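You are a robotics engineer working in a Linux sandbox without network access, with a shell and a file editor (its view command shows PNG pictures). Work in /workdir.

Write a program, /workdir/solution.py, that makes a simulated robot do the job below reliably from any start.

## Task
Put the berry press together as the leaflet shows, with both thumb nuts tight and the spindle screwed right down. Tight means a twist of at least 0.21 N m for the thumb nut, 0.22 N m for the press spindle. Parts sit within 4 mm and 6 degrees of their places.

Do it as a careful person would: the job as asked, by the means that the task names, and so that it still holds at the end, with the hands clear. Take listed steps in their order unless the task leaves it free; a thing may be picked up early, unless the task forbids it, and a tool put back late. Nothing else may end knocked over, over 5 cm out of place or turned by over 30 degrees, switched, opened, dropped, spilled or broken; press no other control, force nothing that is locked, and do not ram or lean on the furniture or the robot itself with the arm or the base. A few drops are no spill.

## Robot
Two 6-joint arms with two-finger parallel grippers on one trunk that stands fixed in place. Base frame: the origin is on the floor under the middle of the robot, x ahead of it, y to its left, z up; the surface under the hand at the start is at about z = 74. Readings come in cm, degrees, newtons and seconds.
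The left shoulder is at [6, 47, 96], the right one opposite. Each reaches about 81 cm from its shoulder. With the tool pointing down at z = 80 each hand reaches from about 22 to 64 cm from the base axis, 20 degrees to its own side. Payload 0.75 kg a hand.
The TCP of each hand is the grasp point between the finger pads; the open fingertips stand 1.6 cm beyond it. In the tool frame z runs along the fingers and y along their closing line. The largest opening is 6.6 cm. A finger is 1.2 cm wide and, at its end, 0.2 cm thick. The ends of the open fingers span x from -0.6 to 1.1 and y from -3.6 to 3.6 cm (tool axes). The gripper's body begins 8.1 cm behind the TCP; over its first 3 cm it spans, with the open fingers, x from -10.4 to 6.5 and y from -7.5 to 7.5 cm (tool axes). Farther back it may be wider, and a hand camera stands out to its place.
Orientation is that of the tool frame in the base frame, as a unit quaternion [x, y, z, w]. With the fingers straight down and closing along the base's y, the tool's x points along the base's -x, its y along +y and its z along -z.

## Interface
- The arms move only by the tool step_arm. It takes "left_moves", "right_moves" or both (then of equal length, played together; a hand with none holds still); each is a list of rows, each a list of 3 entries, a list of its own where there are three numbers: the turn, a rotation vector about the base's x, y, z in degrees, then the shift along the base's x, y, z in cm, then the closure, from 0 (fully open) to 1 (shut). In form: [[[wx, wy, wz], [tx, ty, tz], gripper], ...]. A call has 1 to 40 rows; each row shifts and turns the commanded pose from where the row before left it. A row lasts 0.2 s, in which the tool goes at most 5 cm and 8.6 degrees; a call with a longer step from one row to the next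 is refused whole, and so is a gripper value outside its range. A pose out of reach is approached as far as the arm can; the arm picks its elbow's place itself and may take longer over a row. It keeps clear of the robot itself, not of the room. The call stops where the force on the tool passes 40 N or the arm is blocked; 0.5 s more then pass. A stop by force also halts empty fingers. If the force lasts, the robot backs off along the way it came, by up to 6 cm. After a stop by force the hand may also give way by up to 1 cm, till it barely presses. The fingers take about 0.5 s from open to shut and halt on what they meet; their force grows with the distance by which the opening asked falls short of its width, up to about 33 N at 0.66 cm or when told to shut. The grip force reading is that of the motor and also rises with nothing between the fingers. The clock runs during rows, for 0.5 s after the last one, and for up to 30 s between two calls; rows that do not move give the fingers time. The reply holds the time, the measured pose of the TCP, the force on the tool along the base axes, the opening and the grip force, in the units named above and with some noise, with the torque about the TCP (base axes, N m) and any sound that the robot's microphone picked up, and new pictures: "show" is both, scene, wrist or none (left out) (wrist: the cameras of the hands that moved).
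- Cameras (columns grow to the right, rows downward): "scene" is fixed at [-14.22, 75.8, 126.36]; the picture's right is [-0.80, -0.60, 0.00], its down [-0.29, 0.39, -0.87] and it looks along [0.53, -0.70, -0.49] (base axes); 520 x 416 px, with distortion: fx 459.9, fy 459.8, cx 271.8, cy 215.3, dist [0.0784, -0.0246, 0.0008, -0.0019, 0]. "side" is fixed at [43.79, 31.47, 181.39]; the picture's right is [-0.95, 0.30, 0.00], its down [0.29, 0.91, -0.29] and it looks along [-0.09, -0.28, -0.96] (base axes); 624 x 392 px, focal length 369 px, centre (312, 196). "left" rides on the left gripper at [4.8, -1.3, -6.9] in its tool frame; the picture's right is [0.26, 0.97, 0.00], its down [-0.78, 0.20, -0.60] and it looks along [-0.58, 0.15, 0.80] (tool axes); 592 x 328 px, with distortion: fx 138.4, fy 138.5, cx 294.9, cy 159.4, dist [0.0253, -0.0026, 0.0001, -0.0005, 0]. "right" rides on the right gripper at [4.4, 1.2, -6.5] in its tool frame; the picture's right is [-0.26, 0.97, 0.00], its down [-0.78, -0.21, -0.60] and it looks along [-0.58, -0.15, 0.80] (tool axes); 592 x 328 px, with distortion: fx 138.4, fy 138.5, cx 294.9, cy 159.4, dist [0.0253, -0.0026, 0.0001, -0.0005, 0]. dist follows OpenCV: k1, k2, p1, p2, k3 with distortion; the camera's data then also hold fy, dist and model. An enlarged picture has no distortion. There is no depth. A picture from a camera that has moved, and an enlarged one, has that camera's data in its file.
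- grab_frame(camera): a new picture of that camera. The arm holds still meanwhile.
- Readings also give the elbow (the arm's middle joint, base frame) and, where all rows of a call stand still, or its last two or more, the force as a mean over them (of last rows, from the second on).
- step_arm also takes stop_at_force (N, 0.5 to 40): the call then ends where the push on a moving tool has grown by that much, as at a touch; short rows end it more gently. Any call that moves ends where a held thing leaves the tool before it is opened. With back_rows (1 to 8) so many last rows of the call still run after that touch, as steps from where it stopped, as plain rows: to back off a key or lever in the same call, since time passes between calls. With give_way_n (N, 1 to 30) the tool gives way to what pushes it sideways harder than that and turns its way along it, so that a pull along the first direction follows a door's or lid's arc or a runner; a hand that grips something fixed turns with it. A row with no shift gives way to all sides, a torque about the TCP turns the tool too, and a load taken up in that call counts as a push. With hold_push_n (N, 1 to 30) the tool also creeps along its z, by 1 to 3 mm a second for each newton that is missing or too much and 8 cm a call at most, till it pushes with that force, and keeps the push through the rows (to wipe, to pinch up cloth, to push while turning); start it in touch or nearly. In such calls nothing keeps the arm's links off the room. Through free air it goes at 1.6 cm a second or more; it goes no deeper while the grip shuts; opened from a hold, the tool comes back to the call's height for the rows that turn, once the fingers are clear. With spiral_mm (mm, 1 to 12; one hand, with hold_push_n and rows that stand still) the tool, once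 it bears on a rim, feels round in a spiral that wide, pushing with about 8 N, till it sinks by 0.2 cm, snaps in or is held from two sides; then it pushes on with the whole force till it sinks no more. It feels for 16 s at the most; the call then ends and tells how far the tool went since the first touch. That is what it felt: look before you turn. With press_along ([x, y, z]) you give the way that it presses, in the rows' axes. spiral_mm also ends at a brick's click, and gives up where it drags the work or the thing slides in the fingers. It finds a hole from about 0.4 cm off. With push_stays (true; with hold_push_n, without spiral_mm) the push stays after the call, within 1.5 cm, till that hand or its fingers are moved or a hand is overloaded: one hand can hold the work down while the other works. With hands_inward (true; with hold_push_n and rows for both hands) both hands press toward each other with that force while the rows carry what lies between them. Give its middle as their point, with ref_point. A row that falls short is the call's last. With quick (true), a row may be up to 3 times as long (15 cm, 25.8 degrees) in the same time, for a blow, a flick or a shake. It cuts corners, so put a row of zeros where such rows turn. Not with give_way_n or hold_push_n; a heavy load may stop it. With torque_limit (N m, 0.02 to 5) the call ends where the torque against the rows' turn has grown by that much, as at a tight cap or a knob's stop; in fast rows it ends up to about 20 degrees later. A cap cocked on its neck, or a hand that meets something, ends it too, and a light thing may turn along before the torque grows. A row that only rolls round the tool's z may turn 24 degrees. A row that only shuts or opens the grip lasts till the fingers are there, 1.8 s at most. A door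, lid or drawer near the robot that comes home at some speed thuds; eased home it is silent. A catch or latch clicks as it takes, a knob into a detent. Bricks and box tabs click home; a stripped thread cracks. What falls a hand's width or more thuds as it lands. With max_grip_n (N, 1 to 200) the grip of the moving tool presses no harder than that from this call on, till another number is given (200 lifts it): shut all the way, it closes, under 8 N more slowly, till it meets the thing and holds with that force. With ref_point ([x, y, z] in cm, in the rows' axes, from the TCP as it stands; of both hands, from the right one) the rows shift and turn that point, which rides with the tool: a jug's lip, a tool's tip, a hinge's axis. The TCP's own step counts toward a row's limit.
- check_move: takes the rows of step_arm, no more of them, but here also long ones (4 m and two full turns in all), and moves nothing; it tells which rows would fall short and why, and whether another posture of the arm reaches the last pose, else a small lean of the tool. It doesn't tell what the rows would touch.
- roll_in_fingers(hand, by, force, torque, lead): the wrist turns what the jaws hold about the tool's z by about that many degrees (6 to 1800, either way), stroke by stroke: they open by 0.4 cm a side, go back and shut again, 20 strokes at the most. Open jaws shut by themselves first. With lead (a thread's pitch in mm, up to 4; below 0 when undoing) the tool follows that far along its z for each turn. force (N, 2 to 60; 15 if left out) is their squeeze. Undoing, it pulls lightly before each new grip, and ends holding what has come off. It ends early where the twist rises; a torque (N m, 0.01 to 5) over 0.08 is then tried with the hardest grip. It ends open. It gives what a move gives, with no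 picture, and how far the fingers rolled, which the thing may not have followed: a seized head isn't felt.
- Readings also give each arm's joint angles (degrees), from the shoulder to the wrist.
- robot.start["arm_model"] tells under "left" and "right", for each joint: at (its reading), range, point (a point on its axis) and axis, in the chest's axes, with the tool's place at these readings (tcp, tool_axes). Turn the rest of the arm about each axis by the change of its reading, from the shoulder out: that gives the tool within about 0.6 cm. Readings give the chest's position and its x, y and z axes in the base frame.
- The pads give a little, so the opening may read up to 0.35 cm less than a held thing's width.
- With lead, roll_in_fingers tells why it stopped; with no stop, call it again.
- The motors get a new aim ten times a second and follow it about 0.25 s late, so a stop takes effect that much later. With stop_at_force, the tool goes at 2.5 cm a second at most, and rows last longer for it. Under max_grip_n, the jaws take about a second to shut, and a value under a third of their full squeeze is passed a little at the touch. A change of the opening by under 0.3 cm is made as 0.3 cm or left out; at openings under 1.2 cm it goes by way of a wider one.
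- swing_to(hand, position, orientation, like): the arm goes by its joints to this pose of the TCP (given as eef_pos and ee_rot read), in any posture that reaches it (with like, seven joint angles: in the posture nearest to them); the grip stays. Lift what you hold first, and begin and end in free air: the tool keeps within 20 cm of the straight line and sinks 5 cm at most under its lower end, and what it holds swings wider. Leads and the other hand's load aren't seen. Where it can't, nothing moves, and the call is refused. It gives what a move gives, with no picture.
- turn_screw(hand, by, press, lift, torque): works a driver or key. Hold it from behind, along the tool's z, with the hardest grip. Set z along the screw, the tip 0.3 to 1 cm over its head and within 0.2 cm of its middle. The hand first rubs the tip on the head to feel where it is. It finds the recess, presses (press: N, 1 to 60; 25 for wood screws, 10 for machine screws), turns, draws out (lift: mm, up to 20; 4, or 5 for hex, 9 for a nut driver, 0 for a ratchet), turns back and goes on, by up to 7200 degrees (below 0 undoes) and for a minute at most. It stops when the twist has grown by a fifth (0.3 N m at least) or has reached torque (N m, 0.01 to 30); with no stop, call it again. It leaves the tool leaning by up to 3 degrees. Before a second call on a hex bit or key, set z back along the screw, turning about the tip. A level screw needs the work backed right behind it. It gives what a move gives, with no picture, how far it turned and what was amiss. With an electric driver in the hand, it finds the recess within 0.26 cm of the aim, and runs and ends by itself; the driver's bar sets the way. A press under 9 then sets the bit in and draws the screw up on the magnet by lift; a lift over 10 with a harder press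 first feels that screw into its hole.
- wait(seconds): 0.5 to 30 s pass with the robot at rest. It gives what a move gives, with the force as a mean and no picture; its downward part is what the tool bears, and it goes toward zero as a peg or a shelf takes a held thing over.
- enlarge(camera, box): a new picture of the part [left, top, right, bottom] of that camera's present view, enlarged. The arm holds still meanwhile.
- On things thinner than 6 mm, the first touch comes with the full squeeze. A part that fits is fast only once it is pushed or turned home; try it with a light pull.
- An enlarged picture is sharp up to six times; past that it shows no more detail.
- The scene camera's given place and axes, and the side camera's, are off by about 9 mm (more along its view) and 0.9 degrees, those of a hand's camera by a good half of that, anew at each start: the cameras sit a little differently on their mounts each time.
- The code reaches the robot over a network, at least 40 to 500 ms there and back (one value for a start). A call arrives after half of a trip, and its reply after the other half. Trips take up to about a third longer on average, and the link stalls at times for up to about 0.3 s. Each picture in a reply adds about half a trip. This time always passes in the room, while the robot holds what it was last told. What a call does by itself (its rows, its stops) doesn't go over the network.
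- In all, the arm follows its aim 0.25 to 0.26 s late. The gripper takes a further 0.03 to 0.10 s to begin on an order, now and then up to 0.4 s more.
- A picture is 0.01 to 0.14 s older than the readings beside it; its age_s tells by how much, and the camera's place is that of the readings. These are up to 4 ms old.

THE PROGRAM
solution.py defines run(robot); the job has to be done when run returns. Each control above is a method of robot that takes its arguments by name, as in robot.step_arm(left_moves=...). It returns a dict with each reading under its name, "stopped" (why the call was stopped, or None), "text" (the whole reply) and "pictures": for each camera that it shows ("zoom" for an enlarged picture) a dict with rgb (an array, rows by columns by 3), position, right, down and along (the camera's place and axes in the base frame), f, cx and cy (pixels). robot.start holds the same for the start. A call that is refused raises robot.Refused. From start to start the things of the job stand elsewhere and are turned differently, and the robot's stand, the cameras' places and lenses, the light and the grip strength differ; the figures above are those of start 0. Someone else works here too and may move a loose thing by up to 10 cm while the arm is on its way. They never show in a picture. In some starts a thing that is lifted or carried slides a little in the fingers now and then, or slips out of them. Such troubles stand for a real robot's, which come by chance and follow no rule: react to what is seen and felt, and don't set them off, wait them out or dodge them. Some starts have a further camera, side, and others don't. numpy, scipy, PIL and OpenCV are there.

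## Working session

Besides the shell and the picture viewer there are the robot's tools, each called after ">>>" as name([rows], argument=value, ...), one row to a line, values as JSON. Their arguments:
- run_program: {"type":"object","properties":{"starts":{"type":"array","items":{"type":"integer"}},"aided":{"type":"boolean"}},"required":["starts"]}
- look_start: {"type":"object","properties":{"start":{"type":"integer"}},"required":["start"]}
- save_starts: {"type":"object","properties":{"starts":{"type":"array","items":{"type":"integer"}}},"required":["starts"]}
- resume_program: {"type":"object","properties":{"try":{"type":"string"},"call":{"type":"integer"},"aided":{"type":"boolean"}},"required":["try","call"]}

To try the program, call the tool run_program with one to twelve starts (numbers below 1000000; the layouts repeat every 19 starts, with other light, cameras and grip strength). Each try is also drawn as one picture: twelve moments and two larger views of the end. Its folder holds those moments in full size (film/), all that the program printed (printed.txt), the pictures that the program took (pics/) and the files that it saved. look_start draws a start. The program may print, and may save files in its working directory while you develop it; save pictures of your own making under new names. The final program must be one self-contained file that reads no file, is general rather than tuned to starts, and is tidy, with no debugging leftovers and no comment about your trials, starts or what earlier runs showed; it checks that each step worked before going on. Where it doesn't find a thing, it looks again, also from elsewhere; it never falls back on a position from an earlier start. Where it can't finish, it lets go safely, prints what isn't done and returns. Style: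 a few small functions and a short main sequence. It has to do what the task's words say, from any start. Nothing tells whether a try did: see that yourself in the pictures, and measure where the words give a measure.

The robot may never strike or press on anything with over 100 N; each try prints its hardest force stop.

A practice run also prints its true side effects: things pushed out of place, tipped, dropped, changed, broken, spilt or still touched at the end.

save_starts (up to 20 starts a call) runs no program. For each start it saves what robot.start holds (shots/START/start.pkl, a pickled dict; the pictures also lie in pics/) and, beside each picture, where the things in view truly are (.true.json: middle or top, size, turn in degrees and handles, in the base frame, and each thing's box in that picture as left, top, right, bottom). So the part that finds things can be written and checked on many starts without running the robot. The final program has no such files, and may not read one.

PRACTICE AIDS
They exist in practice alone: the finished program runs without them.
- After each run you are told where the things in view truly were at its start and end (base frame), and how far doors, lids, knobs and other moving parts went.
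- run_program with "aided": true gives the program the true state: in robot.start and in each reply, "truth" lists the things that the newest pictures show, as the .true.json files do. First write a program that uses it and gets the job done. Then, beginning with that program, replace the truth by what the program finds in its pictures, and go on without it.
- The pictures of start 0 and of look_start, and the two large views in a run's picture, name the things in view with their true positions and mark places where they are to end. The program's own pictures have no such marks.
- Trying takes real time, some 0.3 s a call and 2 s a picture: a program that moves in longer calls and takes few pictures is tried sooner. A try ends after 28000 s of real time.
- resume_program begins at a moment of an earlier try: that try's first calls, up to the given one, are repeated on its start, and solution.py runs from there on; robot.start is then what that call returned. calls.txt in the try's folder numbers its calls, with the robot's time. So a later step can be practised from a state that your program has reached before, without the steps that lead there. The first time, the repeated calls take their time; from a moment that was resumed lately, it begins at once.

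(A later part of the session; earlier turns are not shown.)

```bash
cd /workdir/dev; cat arm.py plan.py
```

```text
from world import *


# ------------------------------------------------------------------ one arm
# Joints: waist, shoulder (from upright), elbow (from straight), forearm roll, wrist pitch, wrist roll.

STIFFNESS = 2.3                                            # of shoulder and elbow, N m per degree
STICTION = np.array([0.13, 0.95, 0.42, 0.1, 0.12, 0.1])  # how far a joint's aim must lead it before it moves
DRAG = np.array([0, -0.33, -0.03, 0, 0, 0])                # the lead in the middle of that band


class Mishap(Exception):
    """Something went wrong that is worth another try."""


def ease(s):
    s = np.clip(s, 0, 1)
    return s * s * (3 - 2 * s)


class Hand:
    """An arm with its gripper and camera, in the world's frame.

    errors: true less read, as learnt from the pictures: six joints, the shoulder's place, a step of the camera's mount."""

    def __init__(self, robot, side, base):
        self.robot, self.side, self.base = robot, side, base
        model = robot.start['arm_model'][side]
        points = np.array(model['point'] + [model['tcp']])[[1, 3, 5, 7]]
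        self.shoulder, self.lengths = points[0] + robot.start['chest position'], norm(np.diff(points, axis=0), axis=1)
        self.first_doubt = np.diag(np.square([1.5, 1.5, 2, 4, 3, 4, 1.2, 1.2, 0.6, 0, 0, 0, 0, 0, 0]))
        self.errors, self.doubt = np.zeros(15), self.first_doubt + np.diag(np.square([0] * 9 + [0.35, 0.35, 0.6, 0.4, 0.4, 0.4]))
        self.stray, self.closure, self.load, self.hold, self.hop = np.zeros(15), 0., None, None, None
        self.read = self.aim = self.solve(self.read_pose(robot.start))
        self.drift = 10
        self.note(robot.start)
        self.mount = inv(self.read_pose(robot.start)) @ View(robot.start['pictures'][side]).read
        self.lens = View(robot.start['pictures'][side])

    # -- kinematics in the robot's base frame, and in the world's

    def chain(self, q):
        upper, fore, hand = self.lengths
        waist, shoulder, elbow, roll, pitch, twist = np.moveaxis(q, -1, 0)
        return shift(*self.shoulder) @ rz(waist) @ ry(shoulder) @ shift(z=upper) @ ry(elbow) @ shift(z=fore) @ rz(roll) @ ry(pitch) @ shift(z=hand) @ rz(twist)

    def solve(self, T):
        upper, fore, hand = self.lengths
        x, y, z = np.moveaxis(T[..., :3, 3] - hand * T[..., :3, 2] - self.shoulder, -1, 0)
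        elbow = np.arccos(np.clip((x * x + y * y + z * z - upper ** 2 - fore ** 2) / (2 * upper * fore), -1, 1))
        shoulder = np.arctan2(np.hypot(x, y), z) - np.arctan2(fore * np.sin(elbow), upper + fore * np.cos(elbow))
        R = ry(-np.degrees(shoulder + elbow)) @ rz(-np.degrees(np.arctan2(y, x))) @ T
        return np.degrees(np.stack([np.arctan2(y, x), shoulder, elbow, np.arctan2(R[..., 1, 2], R[..., 0, 2]),
                                    np.arccos(np.clip(R[..., 2, 2], -1, 1)), np.arctan2(R[..., 2, 1], -R[..., 2, 0])], -1))

    def tool_at(self, read, errors=None):
        errors = self.errors if errors is None else errors
        return self.base @ shift(*errors[6:9]) @ self.chain(read + errors[:6])

    def camera_at(self, read, errors=None):
        errors = self.errors if errors is None else errors
        return self.tool_at(read, errors) @ self.mount @ motion(errors[9:])

    def joints_for(self, tools):
        """The readings at which the tool truly has these poses."""
        return self.solve(inv(self.base @ shift(*self.errors[6:9])) @ tools) - self.errors[:6]

    def slopes(self, pose_at):
        """Steps of the tool or the camera, in its own axes, per unit of each error."""
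        moved = np.array([pose_at(self.read, self.errors + 0.01 * e) for e in np.eye(15)])
        return gap(shift(), inv(pose_at(self.read)) @ moved).T / 0.01

    @property
    def pose(self):
        return self.tool_at(self.read)

    def strain(self, tools):
        """How awkward these tool poses are for the arm; infinite where it can't hold them well."""
        _, shoulder, elbow, roll, pitch, twist = np.moveaxis(self.joints_for(tools), -1, 0)
        cost = (np.maximum(48 - elbow, 0) / 16) ** 2 + ((180 - lean(tools)) / 40) ** 2 + (roll / 60) ** 2 + (20 / pitch) ** 2 + (twist / 150) ** 4
        fine = (elbow > 26) & (elbow < 135) & (shoulder < 77) & (np.abs(roll) < 150) & (pitch > 16) & (pitch < 118) & (np.abs(twist) < 165)
        return np.where(fine & (lean(tools) > 95), cost, np.inf)

    # -- readings

    def read_pose(self, reply):
        T = shift(*reply[self.side + '_eef_pos'])
        T[:3, :3] = Rotation.from_quat(reply[self.side + '_ee_rot']).as_matrix()
        return T

    def moved_to(self, read):
        travel = np.abs(read - self.read).max()
        self.doubt = self.doubt + np.diag(np.square([0.1] * 6 + [0.06] * 3 + [0] * 6)) * (0.05 + travel / 30)
        self.read, self.drift = read, self.drift + (travel / 10) ** 2
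        self.carry_load()

    def carry_load(self):
        if self.load:
            self.load.pose = self.pose @ self.hold

    def note(self, reply, free=True):
        """Takes a reply in. In free air the force tells how far shoulder and elbow lag, and so where the motors aim."""
        self.moved_to(self.solve(self.read_pose(reply)))
        self.opening, self.torque = reply[self.side + '_finger_gap'], np.array(reply[self.side + '_ft_torque'])
        self.force = np.array(reply.get(self.side + '_mean force', reply[self.side + '_contact_force']))
        wrists = self.chain(self.read + np.vstack([np.zeros(6), np.eye(6) / 100])) @ [0, 0, -self.lengths[2], 1]
        weight = self.load.kind.weight if self.load else 0
        self.lead = (wrists[0] - wrists[1:])[:, :3] @ (self.force + weight * UP) * np.degrees(1) / STIFFNESS * [0, 1, 1, 0, 0, 0]
        if free:
            self.drift = (self.drift + 0.05) / (self.drift + 1.05)
            self.aim = self.aim + self.drift * (self.read + self.lead - self.aim)

    # -- moving

    def leads(self, path):
        """How far the aims have to lead on this way through joint readings."""
        reach = norm(carry(self.chain(path[-1]), [0, 0, -10])[:2] - self.shoulder[:2])
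        slip, leads = np.zeros(6), []
        for step in np.diff(path, axis=0, prepend=[self.read]):
            slip = np.clip(slip + step / 0.12, -1, 1)
            leads.append((DRAG + slip * STICTION) * [1, reach / 55, 1, 1, 1, 1])
        return np.array(leads)

    def rows_to(self, aims):
        poses = self.chain(np.vstack([self.aim, aims]))
        steps, self.aim = gap(poses[:-1], poses[1:]), aims[-1]
        parts = np.ceil(np.maximum(norm(steps[:, :3], axis=1) / 4.9, norm(steps[:, 3:], axis=1) / 8.5) + 1e-6).astype(int)
        return [[list(step[3:]), list(step[:3]), self.closure] for step in np.repeat(steps / parts[:, None], parts, axis=0)]

    def send(self, rows, free, **options):
        for first in range(0, len(rows), 40):
            reply = self.robot.step_arm(**{self.side + '_moves': rows[first:first + 40]}, **options)
            self.note(reply, free and first + 40 >= len(rows))
            if reply['stopped']:
                self.aim, self.drift = self.read + self.lead, 10
                return reply['stopped']

    def follow(self, path, free=True, **options):
        """Runs through joint readings, a row each; tells why it was stopped, if it was. free: no touch is expected."""
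        stopped = self.send(self.rows_to(path + self.leads(path)) + [[[0, 0, 0], [0, 0, 0], self.closure]] * 2, free, **options)
        if stopped and self.load:
            self.note(self.robot.wait(seconds=0.6), False)
        if self.load and self.opening < self.hop.width - 0.55:
            raise Mishap(f'the {self.load.kind.name} slipped out of the fingers')
        if stopped and free:
            raise Mishap(stopped)
        return stopped

    def line(self, *goals, pace=1.5):
        """Joint readings along straight ways from pose to pose, at about `pace` cm a row."""
        poses = [self.pose]
        for goal in goals:
            step = gap(poses[-1], goal)
            rows = int(np.ceil(max(norm(step[:3]) / pace, norm(step[3:]) / 4) + 1e-6))
            poses += list(nudge(poses[-1], ease(np.arange(1, rows + 1) / rows)[:, None] * step))
        return self.joints_for(np.array(poses[1:]))

    def off(self, goal):
        """How far the tool, or the foot of its load, is beside where this pose has it; height counts less."""
        points = carry(self.hold, self.load.kind.foot) if self.load else [[0, 0, 1]]
        return norm((carry(goal, points) - carry(self.pose, points)) * [1, 1, 0.3], axis=1).max()

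    def move(self, goal, within=0.3, pace=1.5, free=True):
        """Goes straight to a pose; tries again while it is farther off than that."""
        for _ in range(4):
            self.follow(self.line(goal, pace=pace), free)
            if self.off(goal) < within:
                break

    def haul(self, way):
        """Takes the tool along a way against a steady drag: the aims move on by what is still missing of the next short step."""
        start, length = self.pose, norm(way)
        for _ in range(10 + int(2 * length)):
            done = (self.pose - start)[:3, 3] @ unit(way)
            missing = self.joints_for(shift(*unit(way) * (done + 0.7)) @ start) - self.read
            aims = np.linspace(self.aim, self.aim + missing * [2 if self.hop.width else 1, 1, 1, 1, 1, 0.5], 4)[1:]
            if done > length - 0.3 or self.send(self.rows_to(aims), False):
                break

    def open_to(self, opening, at=None, **options):
        """Moves the fingers, with the joints at rest in the middle of their friction."""
        rows = self.rows_to((self.read if at is None else self.joints_for(at)) + self.leads(self.read[None]))
        self.closure = float(np.clip(1 - opening / WIDEST, 0, 1))
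        self.send(rows + [[[0, 0, 0], [0, 0, 0], self.closure]], False, **options)

    def picture(self, points=None):
        """What the hand's camera sees; enlarged to these points, if any are given."""
        if points is None:
            view = View(self.robot.grab_frame(camera=self.side)['pictures'][self.side])
        else:
            self.lens.pose = self.camera_at(self.read)
            view = View(self.robot.enlarge(camera=self.side, box=self.lens.frame(points, 5))['pictures']['zoom'])
        self.moved_to(self.solve(view.read @ inv(self.mount)))
        view.source, view.joints, view.opening, view.pose = self, self.read, self.opening, self.camera_at(self.read)
        return view

    def limbs(self):
        """The arm's bulk, as models with their poses."""
        q = self.read + self.errors[:6]
        upper = self.base @ shift(*self.shoulder + self.errors[6:9]) @ rz(q[0]) @ ry(q[1])
        return [(LIMB, upper), (LIMB, upper @ shift(z=self.lengths[0]) @ ry(q[2])), (BODY_MODEL, self.pose)]


class Eye:
    """The fixed camera."""

    def __init__(self, robot, base):
        self.robot, self.lens = robot, View(robot.start['pictures']['scene'])
        self.pose, self.doubt, self.stray = base @ self.lens.read, spread(1.2, 1.2), np.zeros(6)

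    def picture(self, points):
        self.lens.pose = self.pose
        view = View(self.robot.enlarge(camera='scene', box=self.lens.frame(points, 6))['pictures']['zoom'])
        view.source, view.pose = self, self.pose
        return view
from arm import *


# ------------------------------------------------------------------ planning

RNG = np.random.default_rng(0)
Hop = namedtuple('Hop', 'part hand grasp width source spot turn')
Hop.__doc__ = """One pick and place: the tool's pose in the part's axes, the spots from and to which it goes, and how the part is turned there."""


def way_out(tools):
    """The way on which open fingers leave what lies between them: as nearly up as their closing line allows."""
    closing = tools[..., :3, 1]
    return unit(UP - closing * closing[..., 2:])


def backed(tools, distance):
    result = tools.copy()
    result[..., :3, 3] += way_out(tools) * np.asarray(distance)[..., None]
    return result


def hover_height(kind, pose, tools):
    """How far the fingers have to back off to be clear of the part."""
    tips = tools[..., :3, 3] + TIP_Z * tools[..., :3, 2]
    return np.clip(carry(pose, kind.model.cloud)[:, 2].max() - tips[..., 2] + 1.5, 3, 8)


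def levelled(kind, pose):
    """A round part's pose, spun so that its y is level."""
    side = np.cross(UP, pose[:3, 2])
    if not kind.round or norm(side) < 0.03:
        return pose
    x, y, _ = side @ pose[:3, :3]
    return pose @ rz(np.degrees(np.arctan2(-x, y)))


def in_sight(hand, tools, points):
    """The share of these points that the hand's camera has in the band between its fingers and the picture's top."""
    x, y, z = np.moveaxis(carry(inv(tools), points) - hand.mount[:3, 3], -1, 0)
    return ((x > -0.45 * z) & (x < 0.24 * z) & (np.abs(y) < 1.5 * z)).mean(-1)


def grasp_costs(hand, kind, spot, cloud):
    """For every grasp of a part on this spot: its cost, and how the part is best turned for it."""
    pose, rise, turns = spot.pose, spot.rise, kind.turns if spot.turns is None else spot.turns
    tools = pose @ turns @ kind.grasps[:, None]
    costs = hand.strain(tools) + (np.abs(tools[..., 2, 1]) / 0.5) ** 2
    some = np.nonzero(costs < 14)
    tools, opening = tools[some], kind.widths[some[0]] + PLAY
    stages = [tools, backed(tools, 1.2), backed(tools, hover_height(kind, pose, tools)), shift(z=rise / 2 + 0.7) @ tools, shift(z=rise + 1.5) @ tools]
    cost = np.max([costs[some]] + [hand.strain(stage) for stage in (stages[2], stages[4])], axis=0)
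    if spot.on:
        cost += 2 * np.maximum(1 - in_sight(hand, stages[4], carry(spot.on.pose, BASE.samples)) / 0.35, 0) ** 2
    cloud = cloud[norm(cloud - pose[:3, 3], axis=1) < 26 + rise]
    room = np.where(cost < 16, 2., 0)
    for k, stage in enumerate(stages):
        free = room > 0.1
        room[free] = np.minimum(room[free], tool_room(stage[free], opening[free], cloud))
    costs = np.full(costs.shape, np.inf)
    costs[some] = np.where(room > 0.1, cost + (0.3 / np.maximum(room, 0.1)) ** 2, np.inf)
    return costs.min(1), turns[costs.argmin(1)]


def free_places(bench, kind, rest, cloud, cost=0):
    """Spots on the board or the table, handy and clear of all else, for a part that is put down like this."""
    around, spots = cKDTree(cloud[cloud[:, 2] > -0.5, :2]), []
    places = grid(np.arange(-22, 9, 2), np.arange(-48, 49, 2))
    places = np.c_[places, floor_at(places)]
    for yaw in [0] if kind.round and rest[2, 2] > 0.99 else range(0, 180 if rest[2, 2] > 0.99 else 360, 30):
        points = places[:, None] + carry(rz(yaw) @ rest, kind.model.cloud[::1 + len(kind.model.cloud) // 60])
        free = (np.ptp(floor_at(points * [[[[0.96]]], [[[1.04]]]]), axis=(0, 2)) == 0) & (np.abs(points[..., 0] + 7) < 17.5).all(1)
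        free &= around.query(points[..., :2], distance_upper_bound=2.5)[0].min(1) > 2.5
        for handy in carry(bench.hands[0].base, [(32, y, 75) for y in (0, 0, 0, 25, -25)]):
            if free.any():
                place = places[free][(norm(places - handy, axis=1) - 3 * places[:, 2])[free].argmin()]
                free &= norm(places - place, axis=1) > 7
                spots.append(Spot(shift(*place) @ rz(yaw) @ rest, cost=cost))
    return spots


def parking(bench, kind, cloud):
    """Spots where a part can be put down, to be taken again otherwise or by the other hand."""
    spots = [spot for spot in SOCKETS.get(kind, []) if norm(cloud - carry(spot.pose, [0, 0, 5.5]), axis=1).min() > 1.6]
    for rest, cost in kind.parks:
        spots += free_places(bench, kind, rest, cloud, cost)
    return spots


def filling_order(bench, kind):
    """The seats of this kind, ordered so that the ones that are filled first hinder the others least."""
    def cost(seat):
        filled = np.vstack([cloud] + [carry(other.pose, kind.model.cloud) for other in seats if other is not seat])
        return min(min(grasp_costs(hand, kind, seat, filled)[0] + kind.costs) for hand in bench.hands)

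    seats, cloud, order = list(bench.seats[kind]), bench.cloud(*bench.loose(kind)), []
    while seats:
        order.insert(0, min(seats, key=cost))
        seats.remove(order[0])
    return order


def way_in(bench):
    """How the base gets to where one arm reaches all of it from above: straight toward the robot, then slantwise.

    Returns the two stops, the parts that lie in the way, and the level points that the base sweeps."""
    def swept(corner, end):
        low = BASE.model.cloud[BASE.model.cloud[:, 2] < 2.1][::2, :2]
        return cKDTree((np.vstack([np.linspace((0, 0), corner, 8), np.linspace(corner, end, 6)])[:, None] + low).reshape(-1, 2))

    def blocks(points):
        return way.query(points[:, :2], distance_upper_bound=1.5)[0].min() < 1.5

    straight, aside = grid(np.arange(0, 14, 0.5), span(10, 0.5)).T
    corners, ends, options = np.c_[-straight, 0 * aside], np.c_[-straight - np.abs(aside), aside], []
    reach = np.array([norm(ends - carry(hand.base, hand.shoulder)[:2], axis=1) for hand in bench.hands])
    costs = (np.maximum(reach - 53, 0) ** 2 + [[0], [2]]).min(0) + 0.25 * norm(ends, axis=1) + (straight > 0) / 2
    for k in np.argsort(np.where(ends[:, 0] > -14.2, costs, np.inf)):
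        if options and costs[k] > min(options)[0]:
            break
        way = swept(corners[k], ends[k])
        if not blocks(STANDS.cloud):
            options.append((costs[k] + 2 * sum(blocks(part.cloud) for part in bench.loose()), k))
    k = min(options)[1]
    way = swept(corners[k], ends[k])
    return [corners[k], ends[k]], [part for part in bench.loose() if blocks(part.cloud)], way.data


def plan(bench, parts, goals, whim=0, dislike=0):
    """The first hop of the cheapest chain of hops that brings one of the parts to one of the goals, or None.

    whim: how much chance is added to the costs, so that a second try goes another way. dislike: a further cost for each grasp."""
    def add(spot, cloud):
        spots.append(spot)
        tables.append([grasp_costs(hand, kind, spot, cloud) for hand in bench.hands])

    kind, spots, tables = parts[0].kind, [], []
    cloud = bench.cloud(*bench.riders(parts[0])) if len(parts) == 1 else bench.cloud()
    for part in parts:
        add(Spot(levelled(kind, part.pose), part.depth_in(SOCKETS.get(kind, []) + goals), np.inf), bench.cloud(part))
    ends = [np.inf] * len(parts) + [0] * len(goals)
    for batch in (lambda: goals), (lambda: parking(bench, kind, cloud)):
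        for spot in batch():
            add(spot, cloud)
        costs = np.array([[table[0] for table in pair] for pair in tables])
        costs += whim * RNG.random(costs.shape)
        hops = costs[:, None] + costs + kind.costs + dislike + np.array([spot.cost + 4 for spot in spots])[:, None, None]
        cheapest, onward = hops.min((2, 3)), np.r_[ends, np.full(len(spots) - len(ends), np.inf)]
        for _ in range(2):
            onward[len(ends):] = (cheapest + onward).min(1)[len(ends):]
        totals = cheapest[:len(parts)] + onward
        if totals.min() < 10:
            break
    if np.isfinite(totals.min()):
        source, to = np.unravel_index(totals.argmin(), totals.shape)
        h, g = np.unravel_index(hops[source, to].argmin(), hops.shape[2:])
        part, taken, put = parts[source], tables[source][h][1][g], tables[to][h][1][g]
        grasp = inv(part.pose) @ spots[source].pose @ taken @ kind.grasps[g]
        return Hop(part, bench.hands[h], grasp, kind.widths[g], Spot(part.pose, spots[source].rise), spots[to], put @ kind.grasps[g] @ inv(grasp))


def plan_slide(bench, place):
    """A hop that takes the base up to 5 cm nearer to a place, and that way.

    It goes along the line through the base's middle and the fingers; the arm is stiffest where that line meets its shoulder."""
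    base, way = bench.base, np.r_[place - bench.base.pose[:2, 3], 0]
    outward = unit(carry(BASE.grasps, [[PAD_X, 0, 1]])[:, 0] * [1, 1, 0]) @ base.pose[:3, :3].T
    forward, pushing = outward * np.sign(BASE.widths - 0.1)[:, None], BASE.widths == 0
    in_line = np.array([outward @ unit((carry(hand.base, hand.shoulder) - base.middle) * [1, 1, 0]) for hand in bench.hands])
    ahead = forward @ unit(way)
    dislike = np.where(ahead > 0.5, 30 * (1 - ahead) + pushing * (200 * (1 - in_line) + (lean(BASE.grasps) > 160) * 5), np.inf)
    hop = plan(bench, [base], [Spot(shift(*unit(way) * min(norm(way), 5)) @ base.pose)], dislike=dislike)
    if not hop:
        return None, way
    forward = forward[np.abs(BASE.grasps - hop.grasp).sum((1, 2)).argmin()]
    return hop, forward * min(forward @ way + (hop.width == 0), 5)


def plan_stroke(bench, part):
    """A hop that only takes hold of a part on its thread, and how many degrees clockwise it can be turned in that hold."""
    kind, cloud, options = part.kind, bench.cloud(part), []
    pose = shift(*part.pose[:3, 3]) @ rz(heading(part.pose))
    for hand in bench.hands:
        for g in np.flatnonzero((lean(kind.grasps) > 141) & (kind.costs == 0)):
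            tools = pose @ rz(np.arange(0, -720, -15)) @ kind.grasps[g]
            costs = np.maximum(hand.strain(tools), hand.strain(backed(tools, 2.5)))
            costs[np.tile(tool_room(tools[:24], kind.widths[g] + PLAY, cloud) < 0.2, 2)] = np.inf
            smooth = np.abs(np.diff(hand.joints_for(tools), axis=0)).max(1) < 40
            for first in range(0, 24, 24 // len(kind.turns)):
                steps = min(np.argmin(np.r_[(np.isfinite(costs[1:]) & smooth)[first:], False]), 18)
                worth = steps - (180 - lean(kind.grasps[g])) / 4 - costs[first:first + steps + 1].max() / 2
                options.append((worth, len(options), 15 * steps, Hop(part, hand, inv(pose) @ tools[first], kind.widths[g], Spot(part.pose), None, None)))
    worth, _, angle, hop = max(options)
    return (hop, angle) if np.isfinite(worth) and angle else (None, 0)


def route(hand, goal, cloud):
    """Joint readings for a way through free air to these, raised as far as is needed to pass over things."""
    def path(rise, rows):
        s = np.arange(1, rows + 1)[:, None] / rows
        wait = 0.12 if rise else 0
        return hand.read + (goal - hand.read) * ease((s - wait) / (1 - 2 * wait)) + ease(np.minimum(s, 1 - s) / 0.3) * rise * np.array([0, -1, 0, 0, 0.4, 0])

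    def room(tools):
        free = tool_room(tools, max(hand.opening, WIDEST * (1 - hand.closure)), cloud)
        if hand.load:
            points = carry(tools @ hand.hold, hand.load.kind.model.cloud[::2])
            free = np.minimum(free, np.minimum(tree.query(points, distance_upper_bound=3)[0], open_room(points)).min(1))
        return free

    tree, ends = cKDTree(cloud), hand.tool_at(np.array([hand.read, goal]))
    tried = []
    for rise in (0, 3, 6, 10, 15, 22):
        tools = hand.tool_at(path(rise, 40))
        from_ends = norm(tools[:, None, :3, 3] - ends[:, :3, 3], axis=2)
        lack = (np.minimum(1.5, (np.minimum(room(ends), 1.5) - 0.3 + 0.2 * from_ends).min(1)) - room(tools)).max()
        steps = gap(tools[:-1], tools[1:])
        tried.append((lack, rise, 1 + int(40 * max(norm(steps[:, :3], axis=1).max() / 4, norm(steps[:, 3:], axis=1).max() / 8))))
        if lack < 0:
            break
    _, rise, rows = min(tried)
    return path(rise, max(rows, 3))


def viewpoint(hand, target, distance, cloud, slant=0):
    """Joint readings at which the hand's camera has the target in clear view, about `slant` degrees from above."""
    way, tilt, roll, extra = grid(np.arange(0, 360, 15), np.arange(0, 76, 7.5), np.arange(0, 360, 30), [0, 4, 8, 14]).T
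    tools = shift(*target) @ rz(way) @ ry(180 - tilt) @ rz(roll) @ motion(np.outer(distance + extra, [0, 0, -1, 0, 0, 0])) @ ry(8) @ shift(*-hand.mount[:3, 3])
    costs = hand.strain(tools) + ((tilt - slant) / 20) ** 2 + extra / 4 + (norm(hand.joints_for(tools) - hand.read, axis=1) / 120) ** 2
    order = np.argsort(costs)[:min(300, np.isfinite(costs).sum())]
    free = order[tool_room(tools[order], WIDEST, cloud) > 3]
    return hand.joints_for(tools[free[0]]) if len(free) else None
```

```bash
cd /workdir/dev; cat see.py
```

```text
from plan import *
from scipy.linalg import block_diag


# ------------------------------------------------------------------ seeing

def best_step(sights, frame, slopes, doubt, rounds=4, count=1500):
    """Searches, from coarse to fine, for the errors that bring edges onto the pictures'. sights: pairs of a view and edges.

    The edges move by `slopes @ errors` in the frame's axes; `doubt` is the errors' covariance."""
    root = np.linalg.cholesky(doubt + 1e-9 * np.eye(len(doubt)))
    sights = [(view, Edges(*(x[::1 + len(edges.point) // 250] for x in edges))) for view, edges in sights if len(edges.point) >= 8]
    sways = [norm(view.pull(edges.point, view.across(edges.point, edges.along), frame) @ slopes @ root, axis=1).mean() for view, edges in sights]
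    pool, size = np.zeros((1, len(doubt))), 1.3
    for _ in range(rounds if sights else 0):
        draws = np.vstack([pool, pool[RNG.integers(len(pool), size=count)] + size * RNG.standard_normal((count, len(doubt)))])
        steps = draws @ (slopes @ root).T
        moves = frame @ motion(steps) @ inv(frame)
        scores = sum(view.rate(edges, moves, max(2, 2 ** round(np.log2(0.5 * size * sway + 1e-9)))) * min(len(edges.point), 60)
                     for (view, edges), sway in zip(sights, sways))
        seen = np.linalg.pinv(slopes @ root, 1e-3) @ steps.T
        pool = seen.T[np.argsort(-scores * np.exp(-(seen ** 2).sum(0) / 150))[:25]]
        size *= 0.45
    return root @ pool[0]


TINTS = dict(  # log (red / green), log (blue / green) and log green, each less the board's
    floor=[(0, 0, 0), (0, 0, -0.5), (-0.41, 0.04, 0.25), (-0.41, 0.04, -0.3), (-0.14, 0.01, -0.1), (-0.28, 0.03, 0), (-0.2, 0.15, -1.2)],
    blue=[(-0.38, 0.31, 0.2), (-0.3, 0.25, -0.4)], steel=[(-0.23, 0.18, 0.6), (-0.17, 0.13, 0.1), (-0.12, 0.09, -0.3)],
    beech=[(-0.2, -0.02, 0.7), (-0.1, -0.08, 0.55), (-0.02, -0.13, 0.25), (0.03, -0.18, -0.1)],
    oak=[(0.1, -0.29, -0.1), (0.06, -0.22, 0.3), (0, -0.15, 0.5)], brass=[(-0.25, -0.1, 0.8), (-0.23, -0.2, 0.7), (-0.15, -0.38, 0.6), (0, -0.55, 0.3), (0.05, -0.6, -0.2)])
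TINTS['bright'] = TINTS['steel']
TILTS = np.array([shift()] + [turn(axis, sign * angle) for angle in (12, 25, 40, 55) for sign in (1, -1) for axis in (0, 1)])


def tints(rgb):
    red, green, blue = np.moveaxis(np.log(np.clip(rgb, 0, 255) + 5), -1, 0)
    return np.stack([red - green, blue - green, green], -1)


def dropped(kind, turns, places):
    """Poses with these turns that have the part's middle over these places and touch the floor."""
    poses = turns.copy()
    poses[:, :3, 3] = np.c_[places, np.zeros(len(places))] - turns[:, :3, :3] @ kind.model.middle
    points = carry(poses, kind.model.cloud[::1 + len(kind.model.cloud) // 80])
    poses[:, 2, 3] += (floor_at(points) - points[..., 2]).max(1)
    return poses, np.ptp(floor_at(points), axis=1) > 0


def distinct(kind, poses, scores, count, apart):
    """Indices of the best poses that differ from each other."""
    order, chosen = np.argsort(-scores)[:3000], []
    corners = carry(poses[order], kind.model.corners)
    while len(order) and len(chosen) < count:
        chosen.append(order[0])
        far = norm(corners - corners[0], axis=2).max(1) > apart
        order, corners = order[far], corners[far]
    return np.array(chosen, int)


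def guesses(kind, view, likeness):
    """Resting poses at which a part would cover the pixels that look like it; the best first."""
    def alike(points, every=1):
        u, v = np.moveaxis(np.clip(view.project(points) + 1.5, 0, view.size + 1).astype(int), -1, 0)
        return padded[kind.stuff_of[::every], v, u].mean(-1)

    def cover(poses):
        return alike(carry(poses, kind.samples))

    padded = np.pad(likeness, ((0, 0), (1, 1), (1, 1)), constant_values=0.2)
    places, poses = grid(np.arange(-25, 15, 0.6), np.arange(-48, 48, 0.6)), []
    for rest in kind.rests:
        upright = kind.round and abs(rest[2, 2]) > 0.99
        for T in rz(np.arange(0, 1 if upright else 360, 10)) @ rest:
            marks = (kind.samples[::7] - kind.model.middle) @ T[:3, :3].T + carry(rest, kind.model.middle) * UP
            likely = np.argsort(-alike(np.c_[places, floor_at(places)][:, None] + marks, 7))[:30]
            poses.append(dropped(kind, np.tile(T, (30, 1, 1)), places[likely])[0])
    poses = np.concatenate(poses)
    poses = poses[distinct(kind, poses, cover(poses), 12, 1.5)]
    which, tilt, x, y = grid(range(len(poses)), range(len(TILTS)), span(0.8, 0.4), span(0.8, 0.4)).T
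    which, tilt = which.astype(int), tilt.astype(int)
    poses, on_edge = dropped(kind, TILTS[tilt] @ poses[which], carry(poses, [kind.model.middle])[which, 0, :2] + np.c_[x, y])
    scores = cover(poses) * np.where(tilt == 0, 1, np.where(on_edge, 0.97, 0.8))
    best = scores.reshape(-1, 25).argmax(1) + np.arange(0, len(poses), 25)
    sockets = [spot.pose for spot in SOCKETS.get(kind, [])]
    poses, scores = np.array([*poses[best], *sockets]), np.array([*scores[best], *(1.2 * cover(T) for T in sockets)])
    best = distinct(kind, poses, scores, 60, 0.3)
    return poses[best], scores[best]


def resting_doubt(kind, pose, sideways=0.4):
    """The doubt of a part that was just found: small in height and tilt where it lies flat on one level."""
    floors = floor_at(carry(pose, kind.model.cloud))
    flat = min(norm(rest[2, :3] - pose[2, :3]) for rest in kind.rests) < 0.02 and np.ptp(floors) == 0
    return spread((sideways, sideways, 0.1 if flat else 0.3), (1.5, 1.5, 6) if flat else 7, inv(pose) @ shift(*carry(pose, kind.model.middle)))


def sliding(far):
    """The doubt of a thing that may have slid about that far."""
    return spread((far, far, 0), (0, 0, 7 * far))


def standing_parts():
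    """The base, and the staves and posts in their stands."""
    return [Part(BASE, shift(), sliding(0.1)), *(Part(STAVE, slot, spread((0.04, 0.04, 0.01), 0.7)) for slot in RACK), *(Part(POST, stand, sliding(0.2)) for stand in POST_STANDS)]


def find_board(picture, table_height=74):
    """The pose of the robot's base frame in the world's, from a fixed camera."""
    view, tried = View(picture), []
    scene = GROUND + [(part.kind.model, part.pose) for part in standing_parts()]
    for x, y, yaw in grid([35, 47, 59], [-16, -4, 8], [-15, 0, 15]):
        board = shift(x, y, table_height - TABLE_Z) @ rz(yaw)
        view.pose = inv(board) @ view.read
        edges = view.outline(scene, range(1, len(scene)), 12)
        steps = grid(span(7, 1), span(7, 1), [0], [0], [0], [-5, 0, 5])
        scores = view.rate(edges, motion(steps), 8)
        tried += [(scores[k], board @ motion(steps[k])) for k in np.argsort(-scores)[:2]]
    found = []
    for _, board in sorted(tried, key=lambda t: -t[0])[:6]:
        view.pose = inv(board) @ view.read
        edges = view.outline(scene, range(1, len(scene)))
        move = motion(best_step([(view, edges)], shift(), np.eye(6), spread(1, (0.5, 0.5, 2))))
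        found.append((view.rate(edges, move[None], 2)[0], board @ move))
    board = max(found, key=lambda t: t[0])[1]
    return inv(shift(*board[:2, 3], table_height - TABLE_Z) @ rz(heading(board)))


class Bench:
    """All that is believed about the hands and the parts."""

    def __init__(self, robot):
        base = find_board(robot.start['pictures']['scene'])
        self.hands, self.parts = [Hand(robot, side, base) for side in ('left', 'right')], standing_parts()
        self.base, self.eye, self.lost, self.lookouts, self.mishaps = self.parts[0], Eye(robot, base), [], [], 0
        self.seats = {kind: [Spot(place, rise, on=self.base, turns=ANY_WAY if kind is SPINDLE else None) for place in places] for kind, (places, rise) in SEATS.items()}

    def scene(self, view):
        """The ground, the parts and what the picture can show of the robot, as they stood for it."""
        def fingers(tool, opening):
            return [(model, tool @ shift(y=side * opening / 2)) for model, side in FINGERS]

        platform = [(PLATFORM, self.hands[0].base)]
        if view.source is self.eye:
            view.pose = self.eye.pose
            arms = [piece for hand in self.hands for piece in fingers(hand.pose, hand.opening) + hand.limbs()]
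            return GROUND + [(part.kind.model, part.pose) for part in self.parts] + arms + platform
        hand = view.source
        tool, view.pose = hand.tool_at(view.joints), hand.camera_at(view.joints)
        return GROUND + [(part.kind.model, tool @ hand.hold if part is hand.load else part.pose) for part in self.parts] + fingers(tool, view.opening) + platform

    def index(self, part):
        return len(GROUND) + self.parts.index(part)

    def landmarks(self, *without):
        """The board, its stands and the parts that lie still."""
        return [1, 2] + [self.index(part) for part in self.parts if part not in (*without, *(hand.load for hand in self.hands))]

    def loose(self, kind=None):
        """The parts (of one kind) that aren't in the press yet."""
        return [part for part in self.parts[1:] if not part.seat and kind in (None, part.kind)]

    def riders(self, part):
        """A part with what is seated on it."""
        return [other for other in self.parts if other is part or other.seat and other.seat.on is part]

    def fingertips(self):
        return len(GROUND) + len(self.parts) + np.arange(2)

    def adjust(self, thing, step):
        thing.stray = thing.stray + step
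        if thing in self.hands:
            thing.errors = thing.errors + step
        elif thing is self.eye:
            thing.pose = thing.pose @ motion(step)
        else:
            move = thing.pose @ motion(step) @ inv(thing.pose)
            for part in self.riders(thing):
                part.pose = move @ part.pose
        for hand in self.hands:
            if hand.load is thing:
                hand.hold = hand.hold @ motion(step)
            hand.carry_load()

    def equations(self, view, wanted, things, reach):
        """For each edge point: how it moves with the things' steps, how far it is off (both in units of its noise), and a weight."""
        edges = view.outline(self.scene(view), wanted)
        if not len(edges.point):
            return np.zeros((0, sum(len(thing.stray) for thing in things) + 2))
        sharpness = view.f[0] / norm(edges.point - view.pose[:3, 3], axis=1)
        across, miss, weight = view.match(edges, round(reach * np.clip(0.1 * np.median(sharpness), 1, 3)))
        columns = []
        for thing in things:
            if thing in self.hands:
                carried = np.isin(edges.thing, [*self.fingertips(), thing.load and self.index(thing.load)])[:, None]
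                columns.append(carried * view.pull(edges.point, across, thing.pose) @ thing.slopes(thing.tool_at)
                               - (thing is view.source) * view.pull(edges.point, across, view.pose) @ thing.slopes(thing.camera_at))
            elif thing is self.eye:
                columns.append(-view.pull(edges.point, across, view.pose) * (thing is view.source))
            else:
                columns.append(np.isin(edges.thing, [*map(self.index, self.riders(thing))])[:, None] * view.pull(edges.point, across, thing.pose))
        noise = np.hypot(0.35, 0.025 * sharpness)
        found, expected = np.bincount(edges.thing, weight)[edges.thing], np.bincount(edges.thing)[edges.thing]
        return np.c_[np.c_[np.hstack(columns), miss] / noise[:, None], weight / (1 + found / 40) * np.clip(5 * found / expected - 0.5, 0, 1)]

    def refine(self, views, wanted, things, reaches=(4, 3, 2)):
        """Least squares: adjusts the things till the wanted edges lie on the pictures'. Returns the doubts that remain."""
        prior = inv(block_diag(*(thing.doubt + 1e-8 * np.eye(len(thing.stray)) for thing in things)))
        ends = np.cumsum([len(thing.stray) for thing in things])
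        blocks = [slice(end - len(thing.stray), end) for thing, end in zip(things, ends)]
        for reach in reaches:
            rows = np.vstack([self.equations(view, wanted, things, reach) for view in views])
            J, miss, step = rows[:, :-2], rows[:, -2], np.zeros(len(prior))
            for width in (reach, 2, 1.5, 1.5):
                weight = rows[:, -1] / (1 + ((miss - J @ step) / (1.5 * width)) ** 2) ** 2
                certainty = prior + J.T * weight @ J
                step = np.linalg.solve(certainty, J.T * weight @ miss - prior @ np.concatenate([thing.stray for thing in things]))
            for thing, block in zip(things, blocks):
                self.adjust(thing, step[block])
        doubt = inv(certainty)
        return [doubt[block, block] for block in blocks]

    def settle(self, views, wanted, things, reaches=(4, 3, 2)):
        """Refines, and takes the outcome as what is believed from now on."""
        for thing, doubt in zip(things, self.refine(views, wanted, things, reaches)):
            thing.doubt, thing.stray = doubt, 0 * thing.stray

    def support(self, view, wanted):
        """The share of these things' edges that the picture bears out."""
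        edges = view.outline(self.scene(view), wanted, 3)
        if not len(edges.point):
            return 0.
        across, miss, weight = view.match(edges, 4)
        tolerance = np.hypot(0.7, 0.06 * view.f[0] / norm(edges.point - view.pose[:3, 3], axis=1))
        return float(np.minimum(2 * weight, 1) * np.exp(-0.5 * (miss / tolerance) ** 2) @ balance(across) * len(miss) / (len(miss) + 8))

    def calibrate(self, views):
        """Finds how the camera sits on its hand, from the outlines of the fingers."""
        hand, view = views[0].source, views[0]
        edges = view.outline(self.scene(view), self.fingertips(), 3)
        self.adjust(hand, np.r_[np.zeros(9), best_step([(view, edges)], view.pose, -np.eye(6), hand.doubt[9:, 9:])])
        self.settle(views, self.fingertips(), [hand], (4, 3, 2, 2))
        return min(self.support(view, self.fingertips()) for view in views)

    def set_eye(self):
        """Finds the fixed camera's pose."""
        view, wanted = self.eye.picture(BOARD.corners), self.landmarks()
        self.adjust(self.eye, best_step([(view, view.outline(self.scene(view), wanted))], view.pose, -np.eye(6), self.eye.doubt, 6))
        self.refine([view], wanted, [self.eye])
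        views = [view] + [self.eye.picture(points) for points in (self.base.corners, np.vstack([part.corners for part in self.parts[1:11]]))]
        self.settle(views, wanted, [self.eye, *self.parts], (5, 3, 2, 2))
        return self.support(views[1], [self.index(self.base)])

    def pin(self, thing, views, wanted, widenings, enough):
        """Searches for a hand's errors or a part's pose; casts wider, by one more doubt after the other, till the support is enough."""
        def restore(states):
            for other, state in zip(things, states):
                vars(other).update(state)

        things, tried = self.hands + self.parts, []
        start, doubt = [dict(vars(other)) for other in things], thing.doubt + 1e-8 * np.eye(len(thing.stray))
        for more in [0, *widenings]:
            restore(start)
            thing.doubt = doubt + more
            sights = [(view, view.outline(self.scene(view), wanted)) for view in views]
            frame, slopes = (views[0].pose, -thing.slopes(thing.camera_at)) if thing in self.hands else (thing.pose, np.eye(6))
            self.adjust(thing, best_step(sights, frame, slopes, thing.doubt, *((6, 2500) if tried or np.trace(doubt) > 150 else (3, 600))))
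            self.refine(views, wanted, [thing])
            counts = np.minimum([len(edges.point) for _, edges in sights], 60)
            support = counts @ [self.support(view, wanted) for view in views] / max(counts.sum(), 1)
            tried.append((support - min(thing.stray @ np.linalg.solve(doubt, thing.stray) / 300, 0.15), support, [dict(vars(other)) for other in things]))
            if tried[-1][0] > enough or counts.sum() < 50:
                break
        _, support, states = max(tried, key=lambda t: t[0])
        restore(states)
        return support

    def likeness(self, view, kind):
        """How much each pixel looks like each stuff of this kind of part; it counts little on known things and far from the board."""
        width, height = view.size // 4
        rays = view.rays(4 * grid(range(height), range(width))[:, ::-1] + 1.5)
        which = cast(self.scene(view), view.pose[:3, 3], rays)[2].reshape(height, width)
        x, y, _ = (view.pose[:3, 3] + rays * (1 - view.pose[2, 3]) / np.minimum(rays[:, 2:], -0.01)).T
        taken = (which > 1) | ((np.abs(x + 5) > 23) | (np.abs(y) > 52)).reshape(height, width)
        taken = cv2.resize(np.float32(taken), tuple(view.size)) > 0.3
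        tint = tints(view.rgb)
        if view.f[0] == view.source.lens.f[0] and (which == 1).sum() > 60:
            view.source.board_tint = np.median(cv2.resize(tint, (width, height))[which == 1], axis=0)
        tint = np.float32((tint - view.source.board_tint) * [1, 1, 0.15])
        apart = {name: np.min([norm(tint - np.float32([r, b, 0.15 * g]), axis=2) for r, b, g in shades], axis=0) for name, shades in TINTS.items()}
        nearest = np.min(list(apart.values()), axis=0)
        likes = (np.clip(0.5 + (apart['floor'] - apart[stuff]) / 0.08, 0, 1) * np.clip(1.5 - (apart[stuff] - nearest) / 0.06, 0, 1) for stuff in kind.stuffs)
        return np.array([cv2.GaussianBlur(np.where(taken, 0.2, like), (0, 0), view.f[0] / 150) for like in likes])

    def try_pose(self, views, kind, pose):
        """A part fitted from this pose on, and how well the pictures bear it out."""
        part = Part(kind, pose, resting_doubt(kind, pose))
        self.parts.append(part)
        support = self.pin(part, views, [self.index(part)], [], 1)
        part.stray = np.zeros(6)
        return support, self.parts.pop()

    def identify(self, views, kind):
        """The best fit of a part of this kind to what no known thing accounts for in the first picture."""
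        poses, covers = guesses(kind, views[0], self.likeness(views[0], kind))
        if covers[0] < 0.5:
            return 0, None
        nudges, scores = motion(grid(*[span(0.4, 0.2)] * 3, [0], [0], [0])), []
        for pose, cover in zip(poses, covers):
            edges = views[0].outline(GROUND[:2] + [(kind.model, pose)], [2], 6)
            scores.append(cover * views[0].rate(edges, nudges, 4).max())
        fits = [(self.try_pose(views, kind, poses[k]), covers[k]) for k in np.argsort(scores)[-6:]]
        return max(((support * min(cover + 0.2, 1), part) for (support, part), cover in fits), key=lambda fit: fit[0])

    def cloud(self, *without):
        """Points on all that stands in the way, with the front edge of the robot's own platform."""
        platform = carry(self.hands[0].base, grid([18], np.arange(-60, 60, 1.), [77.5, 83.5]))
        return np.vstack([STANDS.cloud, platform] + [part.cloud for part in self.parts if part not in without])

    def look(self, hand, part=None, also=np.zeros((0, 3))):
        """Corrects the hand and the parts from a wide picture and enlarged ones of a part; tells how well that part is borne out."""
        views, press = [hand.picture()], self.riders(self.base)
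        shaky = self.base.doubt[0, 0] > 0.3 ** 2
        self.bearing = self.pin(hand, views, self.landmarks(part, *press * bool(shaky)), [hand.first_doubt * (k / 6) ** 2 for k in range(1, 7)], 0.4)
        if part:
            views += [camera.picture(np.vstack([part.corners, also])) for camera in (hand, self.eye)]
        if shaky or self.support(views[0], [self.index(self.base)]) < 0.3:
            self.pin(self.base, views, [*map(self.index, press)], [sliding(1), sliding(4)], 0.4)
        if part not in (None, self.base):
            self.pin(part, views[1:], [self.index(part)], [8 * part.doubt, 35 * part.doubt], 0.5)
        for other in self.parts:
            other.loosen(sliding(0.01))
        self.settle(views, self.landmarks(part) + ([self.index(part)] if part else []), [hand, self.eye, *self.parts])
        return max(self.support(view, [self.index(part)]) for view in views[1:]) if part else views[0]

    def search(self, hand, kinds):
        """Looks for a part of each of these kinds that isn't known yet."""
        def close_ups(part):
            return [camera.picture(part.middle + 1.3 * (part.corners - part.middle)) for camera in (hand, self.eye)]

        wide = self.look(hand)
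        for kind in kinds:
            last = next((part for part in self.lost if part.kind is kind), None)
            quality, part = self.try_pose(close_ups(last), kind, last.pose) if last and wide.inside(wide.project(last.corners)).all() else (0, None)
            if quality < 0.45:
                quality, part = self.identify([wide], kind)
                quality, part = self.identify(close_ups(part), kind) if quality > 0.3 else (0, None)
            if quality > 0.4:
                self.parts.append(part)
                self.lost = [other for other in self.lost if other is not last]
```

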